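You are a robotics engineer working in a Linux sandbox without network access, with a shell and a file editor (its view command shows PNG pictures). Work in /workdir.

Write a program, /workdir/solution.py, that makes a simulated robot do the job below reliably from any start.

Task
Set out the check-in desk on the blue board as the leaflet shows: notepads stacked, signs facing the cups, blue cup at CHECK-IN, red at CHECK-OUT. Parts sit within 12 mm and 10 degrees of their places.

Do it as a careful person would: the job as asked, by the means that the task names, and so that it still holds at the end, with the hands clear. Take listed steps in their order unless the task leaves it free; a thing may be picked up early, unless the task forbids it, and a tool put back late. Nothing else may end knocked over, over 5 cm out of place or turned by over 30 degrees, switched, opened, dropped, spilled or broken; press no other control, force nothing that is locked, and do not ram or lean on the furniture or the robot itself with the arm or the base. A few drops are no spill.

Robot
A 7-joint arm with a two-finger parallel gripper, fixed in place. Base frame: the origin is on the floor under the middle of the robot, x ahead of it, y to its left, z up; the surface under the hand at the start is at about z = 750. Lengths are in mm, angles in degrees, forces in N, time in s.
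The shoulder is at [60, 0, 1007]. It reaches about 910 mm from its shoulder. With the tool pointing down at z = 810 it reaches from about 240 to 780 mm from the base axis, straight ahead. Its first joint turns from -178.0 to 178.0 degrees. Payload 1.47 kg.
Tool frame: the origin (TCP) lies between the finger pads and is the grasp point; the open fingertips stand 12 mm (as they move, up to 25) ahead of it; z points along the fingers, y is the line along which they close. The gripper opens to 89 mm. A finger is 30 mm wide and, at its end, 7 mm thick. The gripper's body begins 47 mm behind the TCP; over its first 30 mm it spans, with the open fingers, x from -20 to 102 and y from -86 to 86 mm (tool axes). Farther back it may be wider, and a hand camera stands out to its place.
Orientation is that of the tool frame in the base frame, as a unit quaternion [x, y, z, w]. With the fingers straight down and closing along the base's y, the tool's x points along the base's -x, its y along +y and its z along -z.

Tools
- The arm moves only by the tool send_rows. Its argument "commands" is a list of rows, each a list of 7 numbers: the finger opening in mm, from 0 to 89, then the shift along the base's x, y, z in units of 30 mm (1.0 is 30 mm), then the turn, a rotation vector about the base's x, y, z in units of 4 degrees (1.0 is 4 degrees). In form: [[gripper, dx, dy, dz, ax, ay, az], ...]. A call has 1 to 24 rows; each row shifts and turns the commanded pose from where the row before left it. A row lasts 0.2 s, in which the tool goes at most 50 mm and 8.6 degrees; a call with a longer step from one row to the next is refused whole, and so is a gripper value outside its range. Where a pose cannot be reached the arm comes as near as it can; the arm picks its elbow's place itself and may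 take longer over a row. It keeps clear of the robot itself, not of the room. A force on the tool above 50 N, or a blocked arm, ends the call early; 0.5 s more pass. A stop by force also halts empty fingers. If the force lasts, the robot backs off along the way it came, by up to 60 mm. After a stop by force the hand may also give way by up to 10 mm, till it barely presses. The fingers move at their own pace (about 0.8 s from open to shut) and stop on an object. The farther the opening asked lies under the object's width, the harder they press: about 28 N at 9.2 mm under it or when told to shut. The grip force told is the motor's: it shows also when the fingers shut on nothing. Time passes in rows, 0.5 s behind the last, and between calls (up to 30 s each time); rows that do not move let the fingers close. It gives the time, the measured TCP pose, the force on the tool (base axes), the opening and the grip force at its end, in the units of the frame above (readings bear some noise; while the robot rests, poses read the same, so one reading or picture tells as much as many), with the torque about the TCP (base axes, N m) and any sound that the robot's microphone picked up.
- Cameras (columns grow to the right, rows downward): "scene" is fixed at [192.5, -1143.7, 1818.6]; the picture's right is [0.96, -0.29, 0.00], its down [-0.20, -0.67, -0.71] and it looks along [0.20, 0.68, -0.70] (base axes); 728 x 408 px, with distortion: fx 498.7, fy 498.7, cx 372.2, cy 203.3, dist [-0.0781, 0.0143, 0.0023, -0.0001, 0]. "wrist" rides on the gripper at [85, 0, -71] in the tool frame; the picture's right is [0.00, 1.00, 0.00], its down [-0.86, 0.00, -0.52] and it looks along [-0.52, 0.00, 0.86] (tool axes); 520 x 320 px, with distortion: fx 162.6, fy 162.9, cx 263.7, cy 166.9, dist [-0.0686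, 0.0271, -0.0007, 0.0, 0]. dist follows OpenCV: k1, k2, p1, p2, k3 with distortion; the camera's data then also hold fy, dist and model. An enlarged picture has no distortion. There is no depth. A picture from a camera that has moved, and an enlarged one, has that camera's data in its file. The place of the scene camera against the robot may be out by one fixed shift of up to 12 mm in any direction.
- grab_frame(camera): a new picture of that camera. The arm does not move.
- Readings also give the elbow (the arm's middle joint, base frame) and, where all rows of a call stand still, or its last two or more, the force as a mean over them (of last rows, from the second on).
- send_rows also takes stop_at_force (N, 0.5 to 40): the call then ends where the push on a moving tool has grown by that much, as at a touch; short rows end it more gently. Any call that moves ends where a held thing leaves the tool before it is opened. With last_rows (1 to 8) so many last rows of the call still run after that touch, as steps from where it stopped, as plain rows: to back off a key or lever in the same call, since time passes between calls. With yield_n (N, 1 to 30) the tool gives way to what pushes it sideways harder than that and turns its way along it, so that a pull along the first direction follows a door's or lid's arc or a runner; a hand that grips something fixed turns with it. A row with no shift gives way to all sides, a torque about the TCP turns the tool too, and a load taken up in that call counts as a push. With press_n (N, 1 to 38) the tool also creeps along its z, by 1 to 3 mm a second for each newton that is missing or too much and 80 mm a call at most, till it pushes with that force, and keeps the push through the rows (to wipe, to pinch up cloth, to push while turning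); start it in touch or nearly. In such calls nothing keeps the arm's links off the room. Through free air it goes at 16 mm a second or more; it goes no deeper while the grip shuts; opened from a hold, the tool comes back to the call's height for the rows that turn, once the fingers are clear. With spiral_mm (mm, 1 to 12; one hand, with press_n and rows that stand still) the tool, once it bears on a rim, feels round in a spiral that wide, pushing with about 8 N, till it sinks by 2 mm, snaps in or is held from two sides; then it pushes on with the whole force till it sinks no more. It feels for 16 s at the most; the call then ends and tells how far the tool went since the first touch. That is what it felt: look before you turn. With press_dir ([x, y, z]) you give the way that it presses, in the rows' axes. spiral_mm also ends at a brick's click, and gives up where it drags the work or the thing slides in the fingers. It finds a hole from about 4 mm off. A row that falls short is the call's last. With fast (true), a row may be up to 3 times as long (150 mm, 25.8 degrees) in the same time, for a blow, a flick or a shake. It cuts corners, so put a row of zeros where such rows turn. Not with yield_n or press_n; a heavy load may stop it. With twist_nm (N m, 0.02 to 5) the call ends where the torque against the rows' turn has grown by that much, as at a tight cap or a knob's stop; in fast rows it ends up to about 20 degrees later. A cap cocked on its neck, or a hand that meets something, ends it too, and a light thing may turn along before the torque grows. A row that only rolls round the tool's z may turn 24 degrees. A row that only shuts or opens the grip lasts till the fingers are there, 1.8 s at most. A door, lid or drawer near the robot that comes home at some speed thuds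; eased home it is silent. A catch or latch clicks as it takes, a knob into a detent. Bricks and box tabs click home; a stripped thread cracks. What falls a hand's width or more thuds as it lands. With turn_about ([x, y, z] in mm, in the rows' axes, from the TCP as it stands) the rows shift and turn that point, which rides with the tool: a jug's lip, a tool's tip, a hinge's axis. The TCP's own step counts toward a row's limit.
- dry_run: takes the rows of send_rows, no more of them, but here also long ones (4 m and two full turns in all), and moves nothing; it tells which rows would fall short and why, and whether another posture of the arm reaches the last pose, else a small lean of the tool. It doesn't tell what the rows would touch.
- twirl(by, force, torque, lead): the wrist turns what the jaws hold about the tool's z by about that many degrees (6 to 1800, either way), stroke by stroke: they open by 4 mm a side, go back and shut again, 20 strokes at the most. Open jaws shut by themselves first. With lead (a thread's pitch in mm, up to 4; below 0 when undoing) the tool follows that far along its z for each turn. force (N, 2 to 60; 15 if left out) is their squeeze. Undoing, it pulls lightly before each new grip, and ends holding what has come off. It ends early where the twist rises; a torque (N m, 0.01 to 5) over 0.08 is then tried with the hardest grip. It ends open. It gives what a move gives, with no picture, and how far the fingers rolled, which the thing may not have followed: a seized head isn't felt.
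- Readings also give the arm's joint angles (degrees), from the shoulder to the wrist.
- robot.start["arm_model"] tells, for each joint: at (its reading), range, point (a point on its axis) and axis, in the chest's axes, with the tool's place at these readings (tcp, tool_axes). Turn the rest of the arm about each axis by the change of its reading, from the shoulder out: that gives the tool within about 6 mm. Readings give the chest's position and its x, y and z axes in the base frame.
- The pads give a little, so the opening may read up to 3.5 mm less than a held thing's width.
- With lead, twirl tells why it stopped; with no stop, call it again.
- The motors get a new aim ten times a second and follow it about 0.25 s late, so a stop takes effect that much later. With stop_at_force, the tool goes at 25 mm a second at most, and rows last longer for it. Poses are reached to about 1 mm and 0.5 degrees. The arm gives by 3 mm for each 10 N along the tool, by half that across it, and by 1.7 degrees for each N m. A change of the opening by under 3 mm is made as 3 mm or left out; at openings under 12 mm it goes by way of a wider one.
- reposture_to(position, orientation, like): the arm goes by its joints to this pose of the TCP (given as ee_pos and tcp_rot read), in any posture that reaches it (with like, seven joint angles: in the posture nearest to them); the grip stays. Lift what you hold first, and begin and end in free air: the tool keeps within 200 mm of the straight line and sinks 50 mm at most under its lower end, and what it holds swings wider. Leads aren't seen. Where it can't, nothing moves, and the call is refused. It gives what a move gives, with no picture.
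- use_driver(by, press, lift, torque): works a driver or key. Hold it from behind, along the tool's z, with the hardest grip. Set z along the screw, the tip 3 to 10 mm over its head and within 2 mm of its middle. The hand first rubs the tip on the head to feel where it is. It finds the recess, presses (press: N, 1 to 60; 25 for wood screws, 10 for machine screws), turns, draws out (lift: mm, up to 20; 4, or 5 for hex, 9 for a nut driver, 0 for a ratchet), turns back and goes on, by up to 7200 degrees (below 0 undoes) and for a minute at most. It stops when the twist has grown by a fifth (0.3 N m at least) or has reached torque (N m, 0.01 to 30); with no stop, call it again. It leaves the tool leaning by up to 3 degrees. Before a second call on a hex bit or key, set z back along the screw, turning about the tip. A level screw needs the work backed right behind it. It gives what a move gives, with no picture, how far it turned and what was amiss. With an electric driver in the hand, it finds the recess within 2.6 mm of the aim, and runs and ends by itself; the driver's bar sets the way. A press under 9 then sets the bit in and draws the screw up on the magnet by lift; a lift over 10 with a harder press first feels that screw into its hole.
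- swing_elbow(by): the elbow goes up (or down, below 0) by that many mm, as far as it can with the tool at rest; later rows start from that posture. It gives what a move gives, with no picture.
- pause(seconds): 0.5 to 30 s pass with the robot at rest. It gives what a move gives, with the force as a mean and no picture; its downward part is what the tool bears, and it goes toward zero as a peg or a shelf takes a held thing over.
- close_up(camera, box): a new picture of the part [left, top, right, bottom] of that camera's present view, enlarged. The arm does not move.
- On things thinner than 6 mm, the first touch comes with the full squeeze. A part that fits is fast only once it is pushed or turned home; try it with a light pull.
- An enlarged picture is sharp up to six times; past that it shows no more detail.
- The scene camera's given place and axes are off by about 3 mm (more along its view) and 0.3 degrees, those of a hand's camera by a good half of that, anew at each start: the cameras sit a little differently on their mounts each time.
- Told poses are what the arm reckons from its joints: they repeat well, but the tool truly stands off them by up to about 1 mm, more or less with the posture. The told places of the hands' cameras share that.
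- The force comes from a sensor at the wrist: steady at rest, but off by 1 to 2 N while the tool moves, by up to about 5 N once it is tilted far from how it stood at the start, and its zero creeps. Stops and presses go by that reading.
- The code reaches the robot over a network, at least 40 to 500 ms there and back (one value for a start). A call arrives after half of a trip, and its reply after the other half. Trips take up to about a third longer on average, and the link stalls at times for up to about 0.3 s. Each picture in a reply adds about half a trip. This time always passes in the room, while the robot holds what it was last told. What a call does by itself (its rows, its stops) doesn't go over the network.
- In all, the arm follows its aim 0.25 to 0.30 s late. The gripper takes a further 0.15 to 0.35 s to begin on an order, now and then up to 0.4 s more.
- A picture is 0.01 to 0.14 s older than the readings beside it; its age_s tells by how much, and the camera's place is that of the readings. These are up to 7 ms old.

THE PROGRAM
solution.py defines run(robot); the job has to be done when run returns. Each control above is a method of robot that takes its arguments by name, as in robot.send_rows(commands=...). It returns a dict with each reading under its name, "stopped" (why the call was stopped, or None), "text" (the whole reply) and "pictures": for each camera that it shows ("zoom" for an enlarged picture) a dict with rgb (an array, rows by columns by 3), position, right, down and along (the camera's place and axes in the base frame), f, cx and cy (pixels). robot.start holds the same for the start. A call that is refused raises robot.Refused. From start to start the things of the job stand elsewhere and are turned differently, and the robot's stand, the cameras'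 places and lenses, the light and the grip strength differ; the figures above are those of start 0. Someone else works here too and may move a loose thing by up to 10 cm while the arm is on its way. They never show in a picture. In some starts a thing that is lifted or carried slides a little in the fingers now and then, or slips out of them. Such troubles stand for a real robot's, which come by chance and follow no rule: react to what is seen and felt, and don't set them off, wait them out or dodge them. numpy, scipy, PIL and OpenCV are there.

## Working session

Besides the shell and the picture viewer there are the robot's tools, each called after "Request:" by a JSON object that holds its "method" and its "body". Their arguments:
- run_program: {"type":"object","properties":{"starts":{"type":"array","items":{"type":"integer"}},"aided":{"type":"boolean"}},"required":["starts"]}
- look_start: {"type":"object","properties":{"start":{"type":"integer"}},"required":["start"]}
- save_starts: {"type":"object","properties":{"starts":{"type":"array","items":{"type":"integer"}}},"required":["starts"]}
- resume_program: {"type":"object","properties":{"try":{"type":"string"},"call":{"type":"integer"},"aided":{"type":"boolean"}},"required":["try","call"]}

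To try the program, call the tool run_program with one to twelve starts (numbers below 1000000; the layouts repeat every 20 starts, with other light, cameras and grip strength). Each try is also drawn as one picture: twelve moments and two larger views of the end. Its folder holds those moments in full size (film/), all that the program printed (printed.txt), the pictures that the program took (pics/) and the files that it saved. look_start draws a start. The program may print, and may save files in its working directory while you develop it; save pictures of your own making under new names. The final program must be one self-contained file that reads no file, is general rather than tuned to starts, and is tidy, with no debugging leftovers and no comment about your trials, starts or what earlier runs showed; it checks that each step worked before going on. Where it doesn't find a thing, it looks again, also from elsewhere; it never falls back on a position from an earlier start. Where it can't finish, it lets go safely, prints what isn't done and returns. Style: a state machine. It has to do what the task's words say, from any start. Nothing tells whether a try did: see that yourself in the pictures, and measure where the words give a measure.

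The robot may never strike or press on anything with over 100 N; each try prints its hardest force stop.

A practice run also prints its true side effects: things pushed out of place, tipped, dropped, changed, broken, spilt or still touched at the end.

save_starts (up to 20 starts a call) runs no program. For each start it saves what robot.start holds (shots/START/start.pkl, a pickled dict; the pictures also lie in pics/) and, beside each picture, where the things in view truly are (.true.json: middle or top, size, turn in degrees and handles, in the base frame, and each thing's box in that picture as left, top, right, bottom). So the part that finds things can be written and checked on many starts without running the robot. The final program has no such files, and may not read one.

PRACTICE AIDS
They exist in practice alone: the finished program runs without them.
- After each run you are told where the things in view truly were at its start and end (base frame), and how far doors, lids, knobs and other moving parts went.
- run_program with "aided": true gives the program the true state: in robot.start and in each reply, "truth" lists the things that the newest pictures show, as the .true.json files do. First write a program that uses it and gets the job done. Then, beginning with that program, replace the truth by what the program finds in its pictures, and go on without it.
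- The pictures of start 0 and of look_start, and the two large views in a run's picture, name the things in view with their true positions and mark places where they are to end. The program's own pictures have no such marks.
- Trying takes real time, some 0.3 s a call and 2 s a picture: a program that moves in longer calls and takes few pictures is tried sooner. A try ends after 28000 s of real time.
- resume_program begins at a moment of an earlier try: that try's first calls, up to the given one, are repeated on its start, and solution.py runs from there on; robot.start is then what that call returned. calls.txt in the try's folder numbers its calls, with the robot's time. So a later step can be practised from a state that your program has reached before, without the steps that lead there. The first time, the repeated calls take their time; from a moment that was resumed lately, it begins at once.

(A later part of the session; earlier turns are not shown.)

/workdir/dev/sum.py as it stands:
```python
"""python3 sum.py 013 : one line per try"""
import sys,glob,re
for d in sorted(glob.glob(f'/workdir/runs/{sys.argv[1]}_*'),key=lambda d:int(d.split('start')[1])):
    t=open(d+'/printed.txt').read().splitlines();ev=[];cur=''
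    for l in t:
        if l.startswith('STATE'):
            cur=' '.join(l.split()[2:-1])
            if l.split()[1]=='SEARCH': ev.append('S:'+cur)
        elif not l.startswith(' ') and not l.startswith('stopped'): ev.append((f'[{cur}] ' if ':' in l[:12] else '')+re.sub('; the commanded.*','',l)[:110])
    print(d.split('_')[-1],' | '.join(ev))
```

```bash
cd /workdir; python3 dev/sum.py 015; grep -n -v '^  at\|^  repo' runs/015_start71/printed.txt | sed -n 1,140p | cut -c1-220
```

```text
start70 [pen pot] carry: stopped in row 24: the held thing left the tool | S:pen pot | [blue cup] carry: stopped in row 1: the held thing left the tool | S:blue cup | The desk is set out. | cpu 95 pictures 122 time 609.6 MB 358
start71 [lower notepad] carry: stopped in row 8: the arm was blocked (arm near the robot's body) | S:lower notepad | [lower notepad] carry: stopped in row 8: the arm was blocked (arm near the robot's body) | S:lower notepad | [lower notepad] carry: stopped in row 7: the arm was blocked (arm near the robot's body) | S:lower notepad | [lower notepad] carry: stopped in row 7: the arm was blocked (arm near the robot's body) | S:lower notepad | [lower notepad] carry: stopped in row 7: the arm was blocked (arm near the robot's body) | S:lower notepad | [lower notepad] carry: stopped in row 8: the arm was blocked (arm near the robot's body) | S:lower notepad | [lower notepad] carry: stopped in row 8: the arm was blocked (arm near the robot's body) | S:lower notepad | [blue cup] take: the fingers did not get the blue cup | S:blue cup | Not in place: lower notepad, upper notepad. | cpu 84 pictures 164 time 939.3 MB 368
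start72 [lower notepad] take: the fingers did not get the lower notepad | S:lower notepad | [lower notepad] take: the fingers did not get the lower notepad | S:lower notepad | [red cup] set_down: stopped in row 1: the held thing left the tool | S:red cup | S:red cup | Not in place: CHECK-IN holder. | cpu 123 pictures 204 time 953.6 MB 494
start73 The desk is set out. | cpu 63 pictures 104 time 501.2 MB 357
start74 The desk is set out. | cpu 65 pictures 104 time 492.4 MB 363
start75 [hand gel] take: the hand gel has moved | S:hand gel | The desk is set out. | cpu 77 pictures 113 time 562.1 MB 364
start76 The desk is set out. | cpu 70 pictures 104 time 561.0 MB 357
start77 [eraser] carry: stopped in row 15: the held thing left the tool | S:eraser | [blue cup] take: the fingers did not get the blue cup | S:blue cup | [blue cup] carry: stopped in row 3: the held thing left the tool | S:blue cup | The desk is set out. | cpu 88 pictures 131 time 692.3 MB 362
1:STATE SURVEY None 0.0
21:  calibrated [445.2  -0.8 756. ] -0.05 [ 1.32  0.14  0.79  0.03 -0.09  0.01] [-7.91  4.11 -3.46  0.03 -0.15 -0.03] 0.85
22:  found? pen pot 1 None
23:  found? eraser 1 None
24:  found? lower notepad 1 None
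25:  found? upper notepad 1 None
26:  found? CHECK-IN sign 1 None
27:  found? CHECK-OUT sign 1 None
28:  found? CHECK-IN holder 1 None
29:  found? CHECK-OUT holder 1 None
30:  found? blue cup 1 None
31:  found? red cup 1 None
32:  found? hand gel 1 None
33:  found? pen pot 3 (([ 511. , -355.1,  750. ]), (-0.0), (0.57), 1.0, (6.1), 0, False) ERR [ 0.  -0.1  0.   0. ]
34:  found? eraser 3 (([529.8, 369.2, 749.3]), (0.2), (0.53), 0.95, (6.3), 0, False) ERR [-0.2 -0.8 -0.7  0.2]
35:  found? lower notepad 3 (([ 318.7, -447. ,  790.5]), (-6.0), (0.66), 0.93, (4.8), 0, False) ERR [-1.3  0.   0.5  0. ]
36:  found? upper notepad 3 (([350.2, 399.8, 789. ]), (1.8), (0.63), 0.95, (4.3), 0, False) ERR [ 0.2 -0.2 -1.  -0.2]
37:  found? CHECK-IN sign 3 (([ 725. , -341.6,  769.4]), (-92.5), (0.58), 0.92, (6.2), 0, False) ERR [ 0.  -0.6 -0.6 -0.5]
38:  found? CHECK-OUT sign 3 (([721. , 353.4, 769.5]), (86.9), (0.63), 0.93, (4.1), 0, False) ERR [ 0.  -0.6 -0.5 -0.1]
39:  found? CHECK-IN holder 3 (([720.8, -60.9, 750.2]), (-0.0), (0.6), 0.97, (8.8), 0, False) ERR [-0.2 -0.9  0.2  0. ]
40:  found? CHECK-OUT holder 3 (([701.4,  54.8, 750. ]), (-0.0), (0.6), 0.96, (6.8), 0, False) ERR [ 0.4 -1.2  0.   0. ]
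41:  found? blue cup 3 (([716.5, 209.2, 750.4]), (0.0), (0.64), 0.86, (4.9), 0, True) ERR [ 0.5 -0.8  0.4  0. ]
42:  found? hand gel 3 (([ 704.1, -185.7,  749.8]), (0.0), (0.54), 0.81, (6.2), 0, True) ERR [ 0.1 -0.7 -0.2  0. ]
43:STATE CHOOSE None 33.2
44:STATE APPROACH pen pot 33.2
45:  plan 189 945 (0.1, 0.0, 26, [0.04, 0.04, -1.0], [-31.0, -31.0, 94.0], [-43.0, 21.0, -1.0, 97.0, 4.0, 61.0, -1.0], [560.0, 199.0, 756.0])
46:  grip 26 -> 25.9 0.1 F [ 0.1 -0.2  0. ] [0.06, 0.0, 0.03] [367.3, 257.3, 1060.1]
50:  confirm pen pot [ 511.5 -356.5  750.2] 0.64 1.0 1.9 [1.5 0. ] APPROACH ERR [ 0.5 -1.5  0.2  0. ]
51:STATE TAKE pen pot 62.7
54:  confirm pen pot [ 511.3 -356.2  749.9] 0.61 1.0 1.48 [0.4 0.1] TAKE ERR [ 0.3 -1.2 -0.1  0. ]
56:  grip 0 -> 6.0 27.3 F [ 0.2 -0.5  0.2] [0.01, 0.03, 0.0] [480.9, -387.4, 844.5]
57:STATE CARRY pen pot 71.3
60:STATE SET_DOWN pen pot 80.8
61:stopped: stopped in row 7: the force on the tool changed by as much as was asked; the commanded pose now lies on the row's line, as far along as the tool got [572.0, 156.3, 850.3] [0.3 0.2 0.4]
62:  grip 26 -> 25.9 0.0 F [0.2 0.1 0. ] [-0.02, 0.03, 0.01] [572.0, 156.3, 850.3]
64:STATE VERIFY pen pot 86.3
65:  confirm pen pot [562.1 198.2 755.5] 0.58 1.0 1.9 [2. 0.] VERIFY ERR [ 0.1  0.2 -0.5  0. ]
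66:STATE CHOOSE pen pot 86.3
67:STATE APPROACH eraser 86.3
68:  plan 18 18 (0.7, 0.0, 72, [0.0, -0.0, -1.0], [0.0, 0.0, 34.0], [40.0, 31.0, -2.0, 94.0, 1.0, 55.0, 37.0], [560.0, -201.0, 756.0])
69:  grip 72 -> 71.5 0.2 F [ 0.3  0.  -0.1] [0.0, 0.05, 0.01] [571.5, 156.9, 924.8]
72:  confirm eraser [530.1 369.4 749.3] 0.72 0.97 1.88 [0.4 0.2] APPROACH ERR [ 0.1 -0.6 -0.7 -0. ]
73:STATE TAKE eraser 92.3
76:  confirm eraser [529.8 369.5 749.4] 0.68 0.97 1.49 [0.3 0.1] TAKE ERR [-0.2 -0.5 -0.6 -0.1]
78:  grip 40 -> 52.0 28.0 F [ 0.4 -0.1 -0.1] [0.03, 0.04, 0.01] [529.4, 369.5, 783.0]
79:STATE CARRY eraser 100.6
82:STATE SET_DOWN eraser 111.8
83:stopped: stopped in row 7: the force on the tool changed by as much as was asked; the commanded pose now lies on the row's line, as far along as the tool got [560.0, -201.4, 789.7] [0. 0. 0.]
84:  grip 72 -> 72.5 0.1 F [ 0.   0.1 -0.2] [-0.01, -0.01, 0.01] [560.0, -201.4, 789.7]
86:STATE VERIFY eraser 117.6
87:  confirm eraser [ 560.7 -201.4  756.1] 0.72 0.99 1.92 [0.8 0.2] VERIFY ERR [-0.3 -0.4  0.1  0.2]
88:STATE CHOOSE eraser 117.6
89:STATE APPROACH lower notepad 117.6
90:  plan 42 42 (6.7, 3.0, 28, [0.97, 0.26, -0.0], [-91.0, -1.0, 3.0], [-101.0, 30.0, 0.0, 118.0, 60.0, 80.0, -53.0], [542.0, -1.0, 780.0])
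91:  grip 28 -> 28.1 0.1 F [ 0.4  0.1 -0.5] [-0.01, 0.06, 0.0] [559.4, -200.8, 859.5]
96:  confirm lower notepad [ 319.8 -449.5  790.6] 0.77 0.98 1.77 [2.7 0.3] APPROACH ERR [-0.2 -2.5  0.6  0.3]
97:STATE TAKE lower notepad 127.0
100:  confirm lower notepad [ 319.6 -450.1  790.2] 0.8 0.98 1.42 [0.8 0.2] TAKE ERR [-0.4 -3.1  0.2  0.2]
103:  grip 0 -> 6.0 28.1 F [0.6 0.4 0.2] [0.06, 0.03, -0.03] [233.0, -441.7, 824.2]
104:STATE CARRY lower notepad 137.0
106:stopped: stopped in row 8: the arm was blocked (arm near the robot's body); the commanded pose is now the measured one [441.3, -27.6, 855.6] [ 0.6 -0.2 -0.8]
107:carry: stopped in row 8: the arm was blocked (arm near the robot's body); the commanded pose is now the measured one
108:STATE RECOVER lower notepad 147.1
112:  grip 28 -> 28.1 0.0 F [0.7 0.4 0.1] [0.05, 0.08, -0.01] [233.6, -442.2, 823.6]
115:STATE CHOOSE lower notepad 165.3
116:STATE SEARCH lower notepad 165.3
134:  found? lower notepad 1 (([ 325.5, -448.5,  789.3]), (-6.1), (0.65), 0.96, (5.0), 0, True) ERR [ 0.5 -0.5 -0.7 -0.1]
135:STATE CHOOSE lower notepad 193.9
136:STATE APPROACH lower notepad 193.9
137:  plan 42 42 (6.7, 3.0, 28, [0.97, 0.26, -0.0], [-91.0, -1.0, 3.0], [-100.0, 30.0, 0.0, 118.0, 61.0, 79.0, -52.0], [542.0, -1.0, 780.0])
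138:  grip 28 -> 28.1 0.1 F [0.2 0.1 0. ] [0.01, 0.03, 0.01] [301.9, -419.1, 1020.0]
141:  confirm lower notepad [ 325.1 -451.   790.2] 0.75 0.98 1.77 [2.7 0.1] APPROACH ERR [ 0.1 -3.   0.2 -0. ]
142:STATE TAKE lower notepad 199.7
145:  confirm lower notepad [ 324.8 -451.6  790. ] 0.81 0.98 1.42 [0.7 0.2] TAKE ERR [-0.2 -3.6 -0.  -0.1]
148:  grip 0 -> 6.0 27.0 F [0.5 0.1 0.1] [0.08, 0.03, 0.01] [239.1, -442.8, 823.8]
149:STATE CARRY lower notepad 209.7
151:stopped: stopped in row 8: the arm was blocked (arm near the robot's body); the commanded pose is now the measured one [440.8, -19.5, 855.8] [ 0.9  0.2 -0.8]
152:carry: stopped in row 8: the arm was blocked (arm near the robot's body); the commanded pose is now the measured one
153:STATE RECOVER lower notepad 219.8
157:  grip 28 -> 28.1 0.7 F [0.8 0.2 0.1] [0.06, 0.07, -0.01] [239.0, -443.2, 823.7]
160:STATE CHOOSE lower notepad 237.7
161:STATE SEARCH lower notepad 237.7
179:  found? lower notepad 1 (([ 330.5, -448.8,  789.4]), (-6.5), (0.65), 0.96, (5.0), 0, True) ERR [ 0.5 -0.8 -0.6 -0.5]
180:STATE CHOOSE lower notepad 266.1
181:STATE APPROACH lower notepad 266.1
182:  plan 42 42 (6.7, 3.0, 28, [0.97, 0.26, -0.0], [-91.0, -1.0, 3.0], [-99.0, 29.0, 0.0, 119.0, 62.0, 79.0, -52.0], [542.0, -1.0, 780.0])
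183:  grip 28 -> 28.1 0.0 F [-0.2 -0.1  0.1] [0.03, -0.03, -0.01] [307.2, -421.2, 1019.9]
187:  confirm lower notepad [ 330.2 -451.1  790.3] 0.76 0.98 1.77 [2.5 0.2] APPROACH ERR [ 0.2 -3.1  0.3 -0.5]
188:STATE TAKE lower notepad 272.7
191:  confirm lower notepad [ 329.9 -451.9  789.9] 0.8 0.98 1.43 [0.9 0.2] TAKE ERR [-0.1 -3.9 -0.1 -0.5]
194:  grip 0 -> 6.0 27.3 F [0.4 0.3 0.4] [0.07, 0.12, -0.03] [243.2, -442.7, 823.6]
195:STATE CARRY lower notepad 282.7
197:stopped: stopped in row 7: the arm was blocked (arm near the robot's body); the commanded pose is now the measured one [441.2, -24.7, 855.1] [ 0.2  0.1 -0.7]
198:carry: stopped in row 7: the arm was blocked (arm near the robot's body); the commanded pose is now the measured one
199:STATE RECOVER lower notepad 292.9
203:  grip 28 -> 28.1 0.5 F [ 0.5 -0.1  0.3] [0.05, 0.07, 0.02] [243.7, -442.1, 823.6]
206:STATE CHOOSE lower notepad 311.0
207:STATE SEARCH lower notepad 311.0
225:  found? lower notepad 1 (([ 334.2, -448.6,  789.4]), (-6.7), (0.65), 0.96, (5.0), 0, True) ERR [ 0.2 -0.6 -0.6  0.3]
226:STATE CHOOSE lower notepad 339.4
227:STATE APPROACH lower notepad 339.4
228:  plan 42 42 (10.3, 3.0, 28, [0.97, 0.26, -0.0], [-91.0, -1.0, 3.0], [-98.0, 29.0, -1.0, 119.0, 62.0, 79.0, 127.0], [542.0, -1.0, 780.0])
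229:  grip 28 -> 28.1 0.1 F [ 0.   0.  -0.4] [0.02, 0.0, -0.02] [311.3, -421.9, 1020.3]
234:  confirm lower notepad [ 333.8 -449.9  790.5] 0.74 0.98 1.83 [1.8 0.1] APPROACH ERR [-0.2 -1.9  0.5  0.2]
235:STATE TAKE lower notepad 349.3
238:  confirm lower notepad [ 333.4 -449.7  791. ] 0.79 0.98 1.45 [0.7 0.1] TAKE ERR [-0.6 -1.7  1.   0.2]
241:  grip 0 -> 6.0 28.0 F [0.2 0.3 0.4] [0.08, 0.14, -0.03] [247.7, -439.3, 825.5]
242:STATE CARRY lower notepad 359.4
244:stopped: stopped in row 7: the arm was blocked (arm near the robot's body); the commanded pose is now the measured one [441.0, -20.2, 855.1] [ 0.1  0.2 -0.7]
245:carry: stopped in row 7: the arm was blocked (arm near the robot's body); the commanded pose is now the measured one
246:STATE RECOVER lower notepad 369.3
250:  grip 28 -> 28.1 0.6 F [0.4 0.2 0. ] [0.06, 0.03, -0.02] [247.5, -439.8, 824.3]
253:STATE CHOOSE lower notepad 387.5
254:STATE SEARCH lower notepad 387.5
271:  found? lower notepad 1 (([ 338.1, -449.5,  789.4]), (-7.2), (0.64), 0.97, (5.0), 0, True) ERR [ 0.1 -0.5 -0.6 -0.2]
272:STATE CHOOSE lower notepad 413.8
273:STATE APPROACH lower notepad 413.8
274:  plan 42 42 (6.7, 3.0, 28, [0.97, 0.26, -0.0], [-91.0, -1.0, 3.0], [-98.0, 29.0, 0.0, 120.0, 63.0, 78.0, -52.0], [542.0, -1.0, 780.0])
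275:  grip 28 -> 28.1 0.1 F [-0.4  0.3  0.2] [-0.03, -0.06, -0.01] [315.0, -419.2, 1019.3]
279:  confirm lower notepad [ 337.7 -451.8  790.2] 0.75 0.98 1.77 [2.5 0.2] APPROACH ERR [-0.3 -2.8  0.2 -0.2]
280:STATE TAKE lower notepad 420.4
283:  confirm lower notepad [ 337.5 -452.1  790. ] 0.81 0.98 1.42 [0.4 0.2] TAKE ERR [-0.5 -3.1  0.  -0.4]
286:  grip 0 -> 6.0 28.2 F [0.6 0.5 0.4] [0.07, 0.14, -0.05] [251.8, -442.8, 823.8]
287:STATE CARRY lower notepad 430.4
289:stopped: stopped in row 7: the arm was blocked (arm near the robot's body); the commanded pose is now the measured one [441.6, -17.9, 856.8] [ 0.3  0.4 -1. ]
290:carry: stopped in row 7: the arm was blocked (arm near the robot's body); the commanded pose is now the measured one
291:STATE RECOVER lower notepad 440.7
295:  grip 28 -> 28.1 0.1 F [0.5 0.1 0. ] [0.07, 0.03, 0.01] [252.0, -441.3, 823.6]
298:STATE CHOOSE lower notepad 458.5
299:STATE SEARCH lower notepad 458.5
317:  found? lower notepad 1 (([ 344.2, -448.1,  789.2]), (-7.1), (0.64), 0.97, (5.0), 0, True) ERR [ 0.2 -0.1 -0.8 -0.1]
318:STATE CHOOSE lower notepad 486.9
319:STATE APPROACH lower notepad 486.9
320:  plan 42 42 (6.7, 3.0, 28, [0.97, 0.26, -0.0], [-91.0, -1.0, 3.0], [-97.0, 29.0, 0.0, 120.0, 64.0, 77.0, -52.0], [542.0, -1.0, 780.0])
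321:  grip 28 -> 28.1 0.1 F [-0.5 -0.2  0. ] [0.04, -0.09, -0.01] [319.1, -422.4, 1020.0]
325:  confirm lower notepad [ 343.8 -450.9  790. ] 0.73 0.98 1.77 [2.8 0.2] APPROACH ERR [-0.2 -2.9 -0.  -0.1]
326:STATE TAKE lower notepad 493.7
329:  confirm lower notepad [ 343.6 -451.3  790. ] 0.81 0.98 1.42 [0.5 0.2] TAKE ERR [-0.4 -3.3  0.  -0.3]
332:  grip 0 -> 6.0 27.9 F [0.2 0.1 0.3] [0.07, 0.11, -0.02] [257.5, -441.1, 824.2]
333:STATE CARRY lower notepad 503.7
```

```bash
cd /workdir && sed -n 88,116p runs/015_start71/printed.txt | cut -c1-220; grep -n -A22 'APPROACH lower notepad' runs/015_start74/printed.txt | cut -c1-220; sed -n 60,75p runs/015_start71/calls.txt
```

```text
STATE CHOOSE eraser 117.6
STATE APPROACH lower notepad 117.6
  plan 42 42 (6.7, 3.0, 28, [0.97, 0.26, -0.0], [-91.0, -1.0, 3.0], [-101.0, 30.0, 0.0, 118.0, 60.0, 80.0, -53.0], [542.0, -1.0, 780.0])
  grip 28 -> 28.1 0.1 F [ 0.4  0.1 -0.5] [-0.01, 0.06, 0.0] [559.4, -200.8, 859.5]
  at [ 559.4 -200.8  909.5] err [ 0.8 -0.4 -0.1] [ 0.  -0.1  0. ] F [ 0.  -0.1 -0.3] w 28.1 q [ -2  17 -22 106   8  58 -27]
  repo [ 365.5 -348.2  877.5] err [ 0.2  0.  -0.1] [ 0.1 -0.3 -0.1] want [-52  17 -11 112  33  72 -35] q [-51  17 -12 113  33  72 -35] None
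  repo [ 183.2 -433.5  925.7] err [-0.8 -0.8  0.1] [-0.1  0.2  0.1] want [-101   17    0  119   58   87  -43] q [-99  17  -3 119  58  87 -43] None
  at [ 183.2 -433.5  825.7] err [ 0.9  0.9 -0. ] [0.1 0.1 0.1] F [0.6 0.4 0. ] w 28.1 q [-98  30  -3 118  61  81 -53]
  confirm lower notepad [ 319.8 -449.5  790.6] 0.77 0.98 1.77 [2.7 0.3] APPROACH ERR [-0.2 -2.5  0.6  0.3]
STATE TAKE lower notepad 127.0
  at [ 184.2 -436.5  825.8] err [-0.4  0.4  0.1] [ 0.2  0.1 -0.2] F [0.6 0.2 0.4] w 28.1 q [-98  30  -3 117  61  81 -53]
  at [ 233.9 -441.5  800.7] err [ 0.1 -0.9 -0.5] [-0.2 -0.4 -0.2] F [0.7 0.4 0.3] w 28.1 q [-94  34   0 117  66  76 -54]
  confirm lower notepad [ 319.6 -450.1  790.2] 0.8 0.98 1.42 [0.8 0.2] TAKE ERR [-0.4 -3.1  0.2  0.2]
  at [ 233.7 -442.   800.4] err [0.1 0.1 1.1] [-0.1  0.2  0. ] F [0.5 0.3 0.2] w 28.1 q [-93  33   0 117  66  76 -54]
  at [ 233.3 -441.8  824.5] err [-0.3  0.  -0.2] [ 0.2 -0.   0. ] F [ 0.8  0.4 -0.1] w 28.1 q [-100   38    3  114   68   86  -60]
  grip 0 -> 6.0 28.1 F [0.6 0.4 0.2] [0.06, 0.03, -0.03] [233.0, -441.7, 824.2]
STATE CARRY lower notepad 137.0
  at [ 233.  -441.7  839.2] err [ 0.   0.2 -0.2] [0. 0. 0.] F [ 0.8  0.3 -0.8] w 6.0 q [-100   35    3  115   68   86  -58]
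stopped: stopped in row 8: the arm was blocked (arm near the robot's body); the commanded pose is now the measured one [441.3, -27.6, 855.6] [ 0.6 -0.2 -0.8]
carry: stopped in row 8: the arm was blocked (arm near the robot's body); the commanded pose is now the measured one
STATE RECOVER lower notepad 147.1
  at [441.3 -27.6 880.7] err [0.1 0.4 0.3] [0.1 0.1 0.1] F [ 0.3  0.  -0.8] w 6.0 q [-42 -12  20 174 138  67 -72]
  at [ 233.3 -441.8  848.5] err [ 0.   0.3 -0.1] [ 0.  -0.  -0.1] F [ 0.6  0.  -0.9] w 6.0 q [-83  35 -16 115  75  96 -60]
  at [ 233.3 -441.8  823.5] err [ 0.3 -0.4 -0. ] [ 0.  -0.3 -0.1] F [1.  0.2 0.2] w 6.0 q [-84  39 -16 114  76  95 -62]
  grip 28 -> 28.1 0.0 F [0.7 0.4 0.1] [0.05, 0.08, -0.01] [233.6, -442.2, 823.6]
  at [ 233.7 -442.   800.4] err [-0.  -0.4 -0.4] [-0.2 -0.4 -0.1] F [0.8 0.1 0.3] w 28.1 q [-77  36 -18 116  73  84 -57]
  at [ 184.1 -436.8  825.6] err [-0.7  0.3  0.1] [ 0.3  0.  -0.1] F [0.8 0.1 0.1] w 28.1 q [-81  32 -22 116  67  89 -56]
STATE CHOOSE lower notepad 165.3
STATE SEARCH lower notepad 165.3
94:STATE APPROACH lower notepad 125.9
95-  plan 42 42 (6.9, 3.0, 28, [0.97, -0.26, -0.0], [-91.0, 1.0, 3.0], [101.0, 27.0, -0.0, 124.0, -58.0, 80.0, 56.0], [542.0, 0.0, 780.0])
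96-  grip 28 -> 28.5 0.1 F [-0.1 -0.2 -0.2] [0.02, -0.01, 0.01] [559.8, -200.3, 859.2]
97-  at [ 559.8 -200.3  959.2] err [0.  0.  0.2] [-0.1  0.2  0. ] F [-0.2  0.  -0.1] w 28.5 q [  4  15 -29 101   8  66 -27]
98-  repo [451.  192.2 929.5] err [ 1.  -0.8  0.1] [-0.1  0.2 -0.3] want [ 53  11 -14 112 -24  79   6] q [ 51  11 -12 111 -24  80   6] None
99-  repo [186.1 395.2 984.7] err [ 0.4 -0.8 -0. ] [-0.1 -0.2 -0. ] want [102   7   0 122 -55  93  39] q [ 97   7   5 123 -56  94  39] None
100-  at [186.1 395.2 824.7] err [-1.   0.3 -0.4] [ 0.2  0.1 -0.2] F [-0.1  0.3 -0.7] w 28.5 q [ 98  27   3 124 -58  81  56]
101-  confirm lower notepad [323.1 399.3 790.3] 0.8 0.97 1.8 [1.8 0.2] APPROACH ERR [ 0.1 -1.7  0.3 -0.3]
102-STATE TAKE lower notepad 137.3
103-  at [186.9 393.3 825. ] err [0.7 0.2 0.4] [-0.4  0.1  0.2] F [ 0.2  0.5 -0.8] w 28.5 q [ 98  26   3 124 -59  81  56]
104-  at [236.9 395.7 800.1] err [-0.4  0.4  0.1] [0.1 0.1 0.1] F [ 0.2  0.2 -0.8] w 28.5 q [ 93  29   0 124 -64  76  57]
105-  confirm lower notepad [323.  399.2 790.3] 0.83 0.97 1.58 [0.1 0. ] TAKE ERR [ 0.  -1.8  0.3 -0.2]
106-  at [236.8 395.6 800.1] err [-0.3 -0.5  0.4] [ 0.1 -0.   0.2] F [ 0.   0.3 -0.5] w 28.5 q [ 93  29   0 125 -64  75  58]
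107-  at [236.2 395.5 824.2] err [ 0.4  1.  -0.4] [ 0.1 -0.  -0.4] F [ 0.   0.2 -1. ] w 28.5 q [100  34  -3 121 -66  86  63]
108-  grip 0 -> 6.0 27.6 F [-0.1  0.4 -0.7] [-0.1, -0.09, 0.0] [236.4, 396.6, 823.7]
109-STATE CARRY lower notepad 147.0
110-  at [236.4 396.6 838.7] err [ 0.4 -0.4  0. ] [-0.  -0.2  0. ] F [-0.1  0.3 -1.9] w 6.0 q [100  32  -3 122 -66  87  62]
111-  at [439.5   0.6 856. ] err [-0.2  0.4  0.3] [ 0.  -0.1 -0. ] F [ 0.1  0.7 -1.3] w 6.0 q [  58   -6  -41  174 -146   72   78]
112-STATE SET_DOWN lower notepad 156.8
113-  at [439.5   0.6 855. ] err [-0.1 -0.5 -0.1] [ 0.1 -0.1 -0.1] F [-0.1  0.4 -1.9] w 6.0 q [  58   -5  -41  174 -146   72   79]
114-  at [439.5   0.6 819. ] err [0.6 0.2 0.3] [-0.  -0.2  0.1] F [ 0.3  0.3 -0.3] w 6.0 q [  62   13  -37  170 -140   74   94]
115-  grip 26 -> 26.1 0.8 F [-0.1  0.3 -1.2] [-0.07, -0.1, 0.0] [439.7, 0.8, 819.0]
116-  at [442.7   0.7 791. ] err [-0.3  0.4 -0.1] [-0.2 -0.  -0.1] F [ 0.2  0.3 -0.7] w 26.1 q [  56    2  -44  163 -145   44   72]
60 90.7 s reposture_to
61 92.3 s send_rows
62 92.4 s close_up
63 92.5 s close_up
64 93.8 s send_rows
65 97.5 s send_rows
66 97.5 s close_up
67 97.6 s close_up
68 98.9 s send_rows
69 100.6 s send_rows
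70 102.0 s send_rows
71 108.4 s send_rows
72 111.8 s send_rows
73 114.0 s send_rows
74 115.8 s send_rows
75 117.6 s send_rows
```

```bash
cd /workdir && grep -n -v '^  at\|^  repo\|1 None' runs/015_start72/printed.txt | sed -n '36,75p;150,260p' | cut -c1-220
```

```text
85:  grip 72 -> 72.4 0.1 F [ 0.  -0.1 -0.2] [0.01, 0.0, 0.0] [560.4, -400.8, 789.2]
87:STATE VERIFY eraser 134.6
88:  confirm eraser [ 559.7 -400.1  756.2] 0.73 0.98 1.88 [0.5 0.1] VERIFY ERR [-0.3 -0.1  0.2 -0.2]
89:STATE CHOOSE eraser 134.6
90:STATE APPROACH lower notepad 134.6
91:  plan 30 30 (13.2, 5.7, 28, [0.97, -0.26, -0.0], [-91.0, 1.0, 3.0], [109.0, 39.0, 1.0, 141.0, 123.0, -66.0, 84.0], [542.0, -200.0, 780.0])
92:  grip 28 -> 28.6 0.1 F [ 0.1  0.  -0.2] [-0.02, 0.02, -0.01] [559.6, -400.1, 859.7]
98:  confirm lower notepad [340.7 229.8 790.2] 0.85 0.96 1.73 [0.8 0.1] APPROACH ERR [ 0.7  0.8  0.2 -0.2]
99:STATE TAKE lower notepad 151.3
102:  confirm lower notepad [340.6 229.8 790.2] 0.85 0.96 1.33 [0.1 0.1] TAKE ERR [ 0.6  0.8  0.2 -0.2]
105:  grip 0 -> 0.0 20.4 F [-0.4  0.1  0.4] [0.03, 0.11, 0.08] [268.3, 226.0, 862.8]
106:take: the fingers did not get the lower notepad
107:STATE RECOVER lower notepad 164.6
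108:  grip 28 -> 27.9 0.0 F [-0.6 -0.1  0.5] [0.04, 0.1, 0.1] [268.3, 226.0, 862.8]
112:STATE CHOOSE lower notepad 172.1
113:STATE SEARCH lower notepad 172.1
130:  found? lower notepad 1 (([348.3, 229.6, 790. ]), (3.1), (0.42), 0.8, (5.0), 0, True) ERR [-25.7  -1.4   0.    0.1]
131:  found? lower notepad 3 (([374.4, 231. , 789.7]), (3.0), (0.73), 0.98, (4.8), 0, True) ERR [ 0.4  0.  -0.3  0. ]
132:STATE CHOOSE lower notepad 200.2
133:STATE APPROACH lower notepad 200.2
134:  plan 30 30 (12.6, 5.7, 28, [0.97, -0.26, -0.0], [-91.0, 1.0, 3.0], [104.0, 39.0, 0.0, 143.0, 117.0, -65.0, -95.0], [542.0, -200.0, 780.0])
135:  grip 28 -> 27.9 0.0 F [ 0.3 -0.5 -0.2] [0.07, 0.05, 0.0] [313.6, 207.4, 1019.6]
140:  confirm lower notepad [374.2 230.7 790.4] 0.76 0.97 1.76 [0.8 0.2] APPROACH ERR [ 0.2 -0.3  0.4  0.2]
141:STATE TAKE lower notepad 215.7
144:  confirm lower notepad [374.2 230.8 790.3] 0.81 0.96 1.43 [0.2 0.1] TAKE ERR [ 0.2 -0.2  0.3  0.2]
147:  grip 0 -> 0.0 22.9 F [-0.5 -0.1  0.4] [0.04, 0.1, 0.09] [301.9, 226.4, 862.5]
148:take: the fingers did not get the lower notepad
149:STATE RECOVER lower notepad 229.0
150:  grip 28 -> 27.9 0.0 F [-0.4 -0.3  0.5] [0.06, 0.11, 0.1] [301.9, 226.4, 862.5]
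154:STATE CHOOSE lower notepad 236.4
155:STATE SEARCH lower notepad 236.4
172:  found? lower notepad 1 (([366.8, 233.7, 790.2]), (-1.5), (0.16), 0.58, (5.0), 0, True) ERR [-60.2   0.7  41.2  -2.5] tilt 20
173:  fallen lower notepad [((0.55), 0.98, 21), ((0.41), 0.81, 20), ((0.27), 0.93, 19), ((0.27), 0.91, 17), ((0.3), 0.81, 9), ((0.28), 0.82, 11), ((0.28), 0.76, 23), ((0.24), 0.7, 6)]
174:  fallen lower notepad [((0.72), 0.97, 20), ((0.71), 0.97, 20), ((0.71), 0.97, 20)]
175:  fallen lower notepad [((0.72), 0.97, 20), ((0.71), 0.97, 20), ((0.71), 0.97, 20)]
176:  fallen lower notepad [((0.71), 0.97, 20)]
177:  found? lower notepad 3 (([427. , 232.9, 780.1]), (0.8), (0.64), 0.97, (4.9), 20, True) ERR [ 0.  -0.1 31.1 -0.2] tilt 20
178:STATE CHOOSE lower notepad 266.1
179:STATE APPROACH lower notepad 266.1
180:  plan 42 42 (6.8, 1.3, 28, [1.0, -0.0, -0.0], [-88.0, 0.0, 3.0], [83.0, 8.0, 1.0, 156.0, 100.0, -45.0, 66.0], [542.0, -200.0, 780.0])
328:  grip 76 -> 75.5 0.0 F [0.1 0.  0. ] [0.0, 0.02, 0.01] [305.4, -50.2, 848.7]
332:  confirm CHECK-OUT holder [ 740.5 -255.1  750.7] 0.72 0.98 1.9 [1. 0.] APPROACH ERR [ 0.5 -0.1  0.7  0. ]
333:STATE TAKE CHECK-OUT holder 509.8
336:  confirm CHECK-OUT holder [ 740.6 -255.   750.9] 0.69 0.83 1.33 [0.2 0. ] TAKE ERR [ 0.6 -0.   0.9  0. ]
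338:  grip 50 -> 59.5 24.7 F [-0.1  0.   0.4] [-0.01, 0.03, 0.04] [736.7, -253.7, 783.5]
339:STATE CARRY CHECK-OUT holder 519.0
342:STATE SET_DOWN CHECK-OUT holder 528.0
344:stopped: stopped in row 9: the force on the tool changed by as much as was asked; the commanded pose now lies on the row's line, as far along as the tool got [300.8, -349.3, 789.5] [-0.2  0.1  0.2]
345:  grip 76 -> 75.5 0.0 F [-0.3  0.  -0.1] [0.0, -0.01, 0.05] [300.8, -349.3, 789.5]
347:STATE VERIFY CHECK-OUT holder 535.3
348:  confirm CHECK-OUT holder [ 304.7 -349.9  756.3] 0.73 0.94 1.75 [0.5 0. ] VERIFY ERR [0.7 0.1 0.3 0. ]
349:STATE CHOOSE CHECK-OUT holder 535.3
350:STATE APPROACH blue cup 535.3
351:  plan 59 295 (5.4, 1.5, 84, [0.18, -0.1, -0.98], [-1.0, 0.0, 83.0], [1.0, 36.0, -2.0, 81.0, -6.0, 53.0, 32.0], [305.0, -49.0, 760.0])
352:  grip 84 -> 83.6 0.1 F [-0.1 -0.2 -0.2] [0.02, 0.01, 0.05] [300.9, -348.4, 848.0]
357:  confirm blue cup [735.5 -26.1 750.5] 0.72 0.98 1.55 [0.6 0. ] APPROACH ERR [ 0.5 -0.1  0.5  0. ]
358:STATE TAKE blue cup 546.4
361:  confirm blue cup [735.5 -25.9 750.6] 0.71 0.97 1.28 [0.2 0. ] TAKE ERR [0.5 0.1 0.6 0. ]
363:  grip 62 -> 63.6 2.5 F [0.3 0.7 1.5] [-0.04, 0.01, 0.02] [735.5, -25.2, 833.5]
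364:STATE CARRY blue cup 556.2
367:STATE SET_DOWN blue cup 565.9
370:  grip 84 -> 84.0 0.1 F [ 0.1  0.1 -0.2] [-0.01, 0.03, 0.02] [304.8, -49.2, 841.8]
372:STATE VERIFY blue cup 573.6
373:  confirm blue cup [305.7 -48.7 759.9] 0.74 0.75 1.49 [0.8 0. ] VERIFY ERR [ 0.7  0.3 -0.1  0. ]
374:STATE CHOOSE blue cup 573.6
375:STATE APPROACH red cup 573.6
376:  plan 24 120 (0.1, 0.0, 80, [0.0, -0.0, -1.0], [-0.0, 0.0, 93.0], [-12.0, -43.0, 1.0, 163.0, 1.0, 60.0, -3.0], [305.0, -350.0, 760.0])
377:  grip 80 -> 79.9 0.1 F [ 0.   0.3 -0.2] [-0.04, 0.0, 0.01] [305.9, -48.8, 907.7]
381:  confirm red cup [305.3 -48.8 768.5] 0.73 0.75 1.42 [0.5 0. ] APPROACH ERR [0.3 0.2 0.5 0. ]
382:STATE TAKE red cup 581.1
385:  confirm red cup [305.4 -48.9 768.7] 0.67 0.77 1.32 [0.3 0. ] TAKE ERR [0.4 0.1 0.7 0. ]
387:  grip 62 -> 62.6 1.2 F [0.1 0.  0.9] [0.0, 0.0, 0.01] [306.0, -48.7, 861.2]
388:STATE CARRY red cup 589.8
391:STATE SET_DOWN red cup 597.5
392:stopped: stopped in row 1: the held thing left the tool; the commanded pose is now the measured one [304.4, -349.9, 898.2] [-0.1 -0.2  0. ]
393:set_down: stopped in row 1: the held thing left the tool; the commanded pose is now the measured one
394:STATE RECOVER red cup 598.3
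398:  grip 80 -> 80.2 0.0 F [ 0.1 -0.1  0.1] [0.02, 0.0, 0.01] [305.3, -48.7, 861.7]
400:STATE CHOOSE red cup 614.4
401:STATE SEARCH red cup 614.4
417:  found? CHECK-IN sign 1 (([395. , -48.9, 755.1]), (-1.7), (0.6), 0.9, (3.9), 0, False) ERR [ 0.   0.1 -0.9  0.3]
418:  found? CHECK-IN holder 1 (([305.4, -50.7, 756.4]), (30.9), (0.34), 0.66, (4.0), 0, False) ERR [ 0.4 -0.7  0.4  0. ]
419:  found? blue cup 1 (([305.3, -50.2, 759.8]), (-39.1), (0.69), 0.72, (3.3), 0, True) ERR [ 0.3 -0.2 -0.2  0. ]
420:  fallen CHECK-IN holder [((0.16), 0.96, 96), ((0.13), 0.99, 57), ((0.14), 0.84, 97), ((0.11), 0.98, 31), ((0.11), 0.99, 69), ((0.1), 0.98, 79), ((0.13), 0.77, 88), ((0.09), 0.99, 12)]
421:  fallen CHECK-IN holder [((0.17), 0.97, 98), ((0.15), 0.96, 51), ((0.14), 0.81, 92)]
422:  fallen CHECK-IN holder [((0.17), 0.97, 99), ((0.15), 0.96, 51), ((0.15), 0.81, 98)]
423:  fallen CHECK-IN holder [((0.18), 0.97, 99)]
424:  found? CHECK-IN holder 3 (([304. , -53.7, 756.2]), (0.0), (0.49), 0.62, (1.6), 0, True) ERR [-1.  -3.7  0.2  0. ]
446:  found? CHECK-IN holder 1 (([305.3, -49.9, 755.9]), (30.9), (0.53), 0.43, (4.7), 0, True) ERR [ 0.3  0.1 -0.1  0. ]
447:  fallen CHECK-IN holder [((0.16), 0.97, 96), ((0.15), 1.0, 110), ((0.14), 0.99, 56), ((0.12), 0.97, 88), ((0.11), 0.99, 31), ((0.11), 0.98, 8), ((0.1), 0.97, 77), ((0.1), 0.91, 91)]
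448:  fallen CHECK-IN holder [((0.18), 0.96, 88), ((0.17), 0.97, 98), ((0.16), 0.97, 84)]
449:  fallen CHECK-IN holder [((0.18), 0.96, 88), ((0.17), 0.97, 98), ((0.16), 0.96, 83)]
450:  fallen CHECK-IN holder [((0.18), 0.97, 99)]
451:  found? CHECK-IN holder 3 (([305.3, -49.9, 755.9]), (30.9), (0.53), 0.43, (4.7), 0, True) ERR [ 0.3  0.1 -0.1  0. ]
465:  found? CHECK-IN holder 1 (([305.6, -49.6, 755.7]), (30.9), (0.53), 0.45, (6.0), 0, True) ERR [ 0.6  0.4 -0.3  0. ]
466:  fallen CHECK-IN holder [((0.12), 0.98, 87), ((0.12), 1.0, 110), ((0.12), 0.9, 57), ((0.1), 1.0, 5), ((0.09), 1.0, 24), ((0.11), 0.83, 99), ((0.09), 0.99, 93), ((0.09), 0.95, 93)]
467:  fallen CHECK-IN holder [((0.15), 0.97, 84), ((0.12), 0.95, 111), ((0.1), 0.99, 6)]
468:  fallen CHECK-IN holder [((0.16), 0.97, 80), ((0.12), 1.0, 110), ((0.1), 0.99, 6)]
469:  fallen CHECK-IN holder [((0.16), 0.97, 80)]
470:  found? CHECK-IN holder 3 (([305.6, -49.6, 755.7]), (30.9), (0.53), 0.45, (6.0), 0, True) ERR [ 0.6  0.4 -0.3  0. ]
471:STATE CHOOSE red cup 721.7
472:STATE SEARCH red cup 721.7
485:  found? CHECK-IN sign 1 (([395.2, -49. , 754.8]), (-1.7), (0.61), 0.9, (3.9), 0, True) ERR [ 0.2  0.  -1.2  0.3]
486:  found? CHECK-IN holder 1 (([305.8, -51. , 756.2]), (30.9), (0.33), 0.67, (4.0), 0, True) ERR [ 0.8 -1.   0.2  0. ]
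487:  found? blue cup 1 (([305.5, -50.3, 759.7]), (-39.1), (0.69), 0.73, (3.3), 0, True) ERR [ 0.5 -0.3 -0.3  0. ]
488:  fallen CHECK-IN holder [((0.16), 0.98, 95), ((0.13), 0.99, 58), ((0.14), 0.84, 98), ((0.11), 0.99, 17), ((0.1), 0.99, 31), ((0.1), 0.99, 1), ((0.1), 0.94, 35), ((0.1), 0.96, 43)]
489:  fallen CHECK-IN holder [((0.17), 0.98, 94), ((0.14), 0.97, 59), ((0.15), 0.84, 102)]
490:  fallen CHECK-IN holder [((0.17), 0.98, 98), ((0.15), 0.96, 51), ((0.15), 0.8, 108)]
491:  fallen CHECK-IN holder [((0.15), 0.98, 99)]
492:  found? CHECK-IN holder 3 (([305.3, -50.6, 756.3]), (30.9), (0.51), 0.46, (1.7), 0, True) ERR [ 0.3 -0.6  0.3  0. ]
514:  found? CHECK-IN holder 1 (([305.4, -49.9, 756. ]), (30.9), (0.52), 0.43, (4.7), 0, True) ERR [0.4 0.1 0.  0. ]
515:  fallen CHECK-IN holder [((0.17), 0.98, 95), ((0.15), 1.0, 110), ((0.14), 0.99, 57), ((0.15), 0.71, 86), ((0.11), 0.99, 27), ((0.11), 0.99, 31), ((0.1), 0.97, 89), ((0.09), 0.99, 74)]
516:  fallen CHECK-IN holder [((0.18), 0.98, 33), ((0.17), 0.98, 99), ((0.16), 0.97, 85)]
517:  fallen CHECK-IN holder [((0.18), 0.99, 30), ((0.16), 0.98, 99), ((0.16), 0.96, 84)]
518:  fallen CHECK-IN holder [((0.17), 0.98, 99)]
519:  found? CHECK-IN holder 3 (([305.4, -49.9, 756. ]), (30.9), (0.52), 0.43, (4.7), 0, True) ERR [0.4 0.1 0.  0. ]
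533:  found? CHECK-IN holder 1 (([305.7, -49.5, 755.8]), (30.9), (0.53), 0.46, (6.1), 0, True) ERR [ 0.7  0.5 -0.2  0. ]
534:  fallen CHECK-IN holder [((0.12), 1.0, 109), ((0.13), 0.9, 113), ((0.12), 0.98, 88), ((0.09), 0.99, 15), ((0.09), 0.99, 77), ((0.1), 0.87, 51), ((0.09), 0.99, 92), ((0.09), 0.96, 92)]
535:  fallen CHECK-IN holder [((0.16), 0.97, 84), ((0.13), 0.9, 112), ((0.12), 0.95, 111)]
536:  fallen CHECK-IN holder [((0.16), 0.96, 81), ((0.13), 0.9, 109), ((0.12), 1.0, 110)]
537:  fallen CHECK-IN holder [((0.16), 0.96, 80)]
538:  found? CHECK-IN holder 3 (([305.7, -49.5, 755.8]), (30.9), (0.53), 0.46, (6.1), 0, True) ERR [ 0.7  0.5 -0.2  0. ]
539:STATE CHOOSE red cup 837.5
540:STATE APPROACH red cup 837.5
541:  plan 24 120 (1.0, 0.0, 80, [-0.0, -0.0, -1.0], [0.0, 0.0, 93.0], [-13.0, -43.0, 2.0, 163.0, 1.0, 60.0, 41.0], [305.0, -350.0, 760.0])
542:  grip 80 -> 80.2 0.0 F [-0.1  0.5 -0.2] [-0.07, -0.02, 0.02] [320.3, -70.4, 1060.2]
546:  confirm red cup [305.6 -49.5 768.2] 0.7 0.75 1.65 [0.8 0. ] APPROACH ERR [0.6 0.5 0.2 0. ]
547:STATE TAKE red cup 855.1
550:  confirm red cup [305.4 -49.6 768.2] 0.66 0.75 1.41 [0.2 0. ] TAKE ERR [0.4 0.4 0.2 0. ]
552:  grip 62 -> 62.6 1.6 F [0.1 0.1 0.2] [-0.02, -0.02, 0.02] [306.1, -49.7, 860.8]
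553:STATE CARRY red cup 864.4
556:STATE SET_DOWN red cup 872.0
559:  grip 80 -> 79.9 0.1 F [0.2 0.  0.2] [-0.01, 0.01, 0.03] [304.3, -350.0, 852.0]
561:STATE VERIFY red cup 879.5
562:  confirm red cup [ 304.8 -349.3  760.2] 0.8 0.75 1.5 [0.6 0. ] VERIFY ERR [0.8 0.7 0.2 0. ]
563:STATE CHOOSE red cup 879.5
564:STATE APPROACH hand gel 879.5
565:  plan 16 80 (7.9, 4.2, 62, [0.4, -0.4, -0.83], [-5.0, 5.0, 72.0], [-23.0, 45.0, -7.0, 75.0, -11.0, 28.0, 26.0], [305.0, -200.0, 756.0])
566:  grip 62 -> 61.9 0.1 F [-0.1  0.   0.1] [0.0, -0.02, 0.03] [304.1, -350.0, 897.7]
570:  confirm hand gel [ 738.2 -389.9  749.7] 0.63 0.86 1.86 [0.7 0. ] APPROACH ERR [ 0.2  0.1 -0.3  0. ]
571:STATE TAKE hand gel 887.7
574:  confirm hand gel [ 738.7 -389.7  749.6] 0.67 0.82 1.33 [0.5 0. ] TAKE ERR [ 0.7  0.3 -0.4  0. ]
576:  grip 30 -> 41.1 27.6 F [-0.2  0.1  0.5] [-0.06, -0.02, 0.06] [733.5, -385.2, 822.4]
577:STATE CARRY hand gel 898.1
580:STATE SET_DOWN hand gel 905.9
581:stopped: stopped in row 7: the force on the tool changed by as much as was asked; the commanded pose now lies on the row's line, as far along as the tool got [304.4, -193.2, 829.0] [-0.4  0.9 -0.1]
582:  grip 62 -> 62.6 0.0 F [ 0.   0.7 -0.3] [-0.1, 0.05, 0.06] [304.4, -193.2, 829.0]
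584:STATE VERIFY hand gel 912.2
585:  confirm hand gel [ 306.  -199.2  755.8] 0.66 0.85 1.93 [1.2 0. ] VERIFY ERR [ 1.  -0.2 -0.2  0. ]
586:STATE CHOOSE hand gel 912.2
587:STATE INSPECT hand gel 912.2
```

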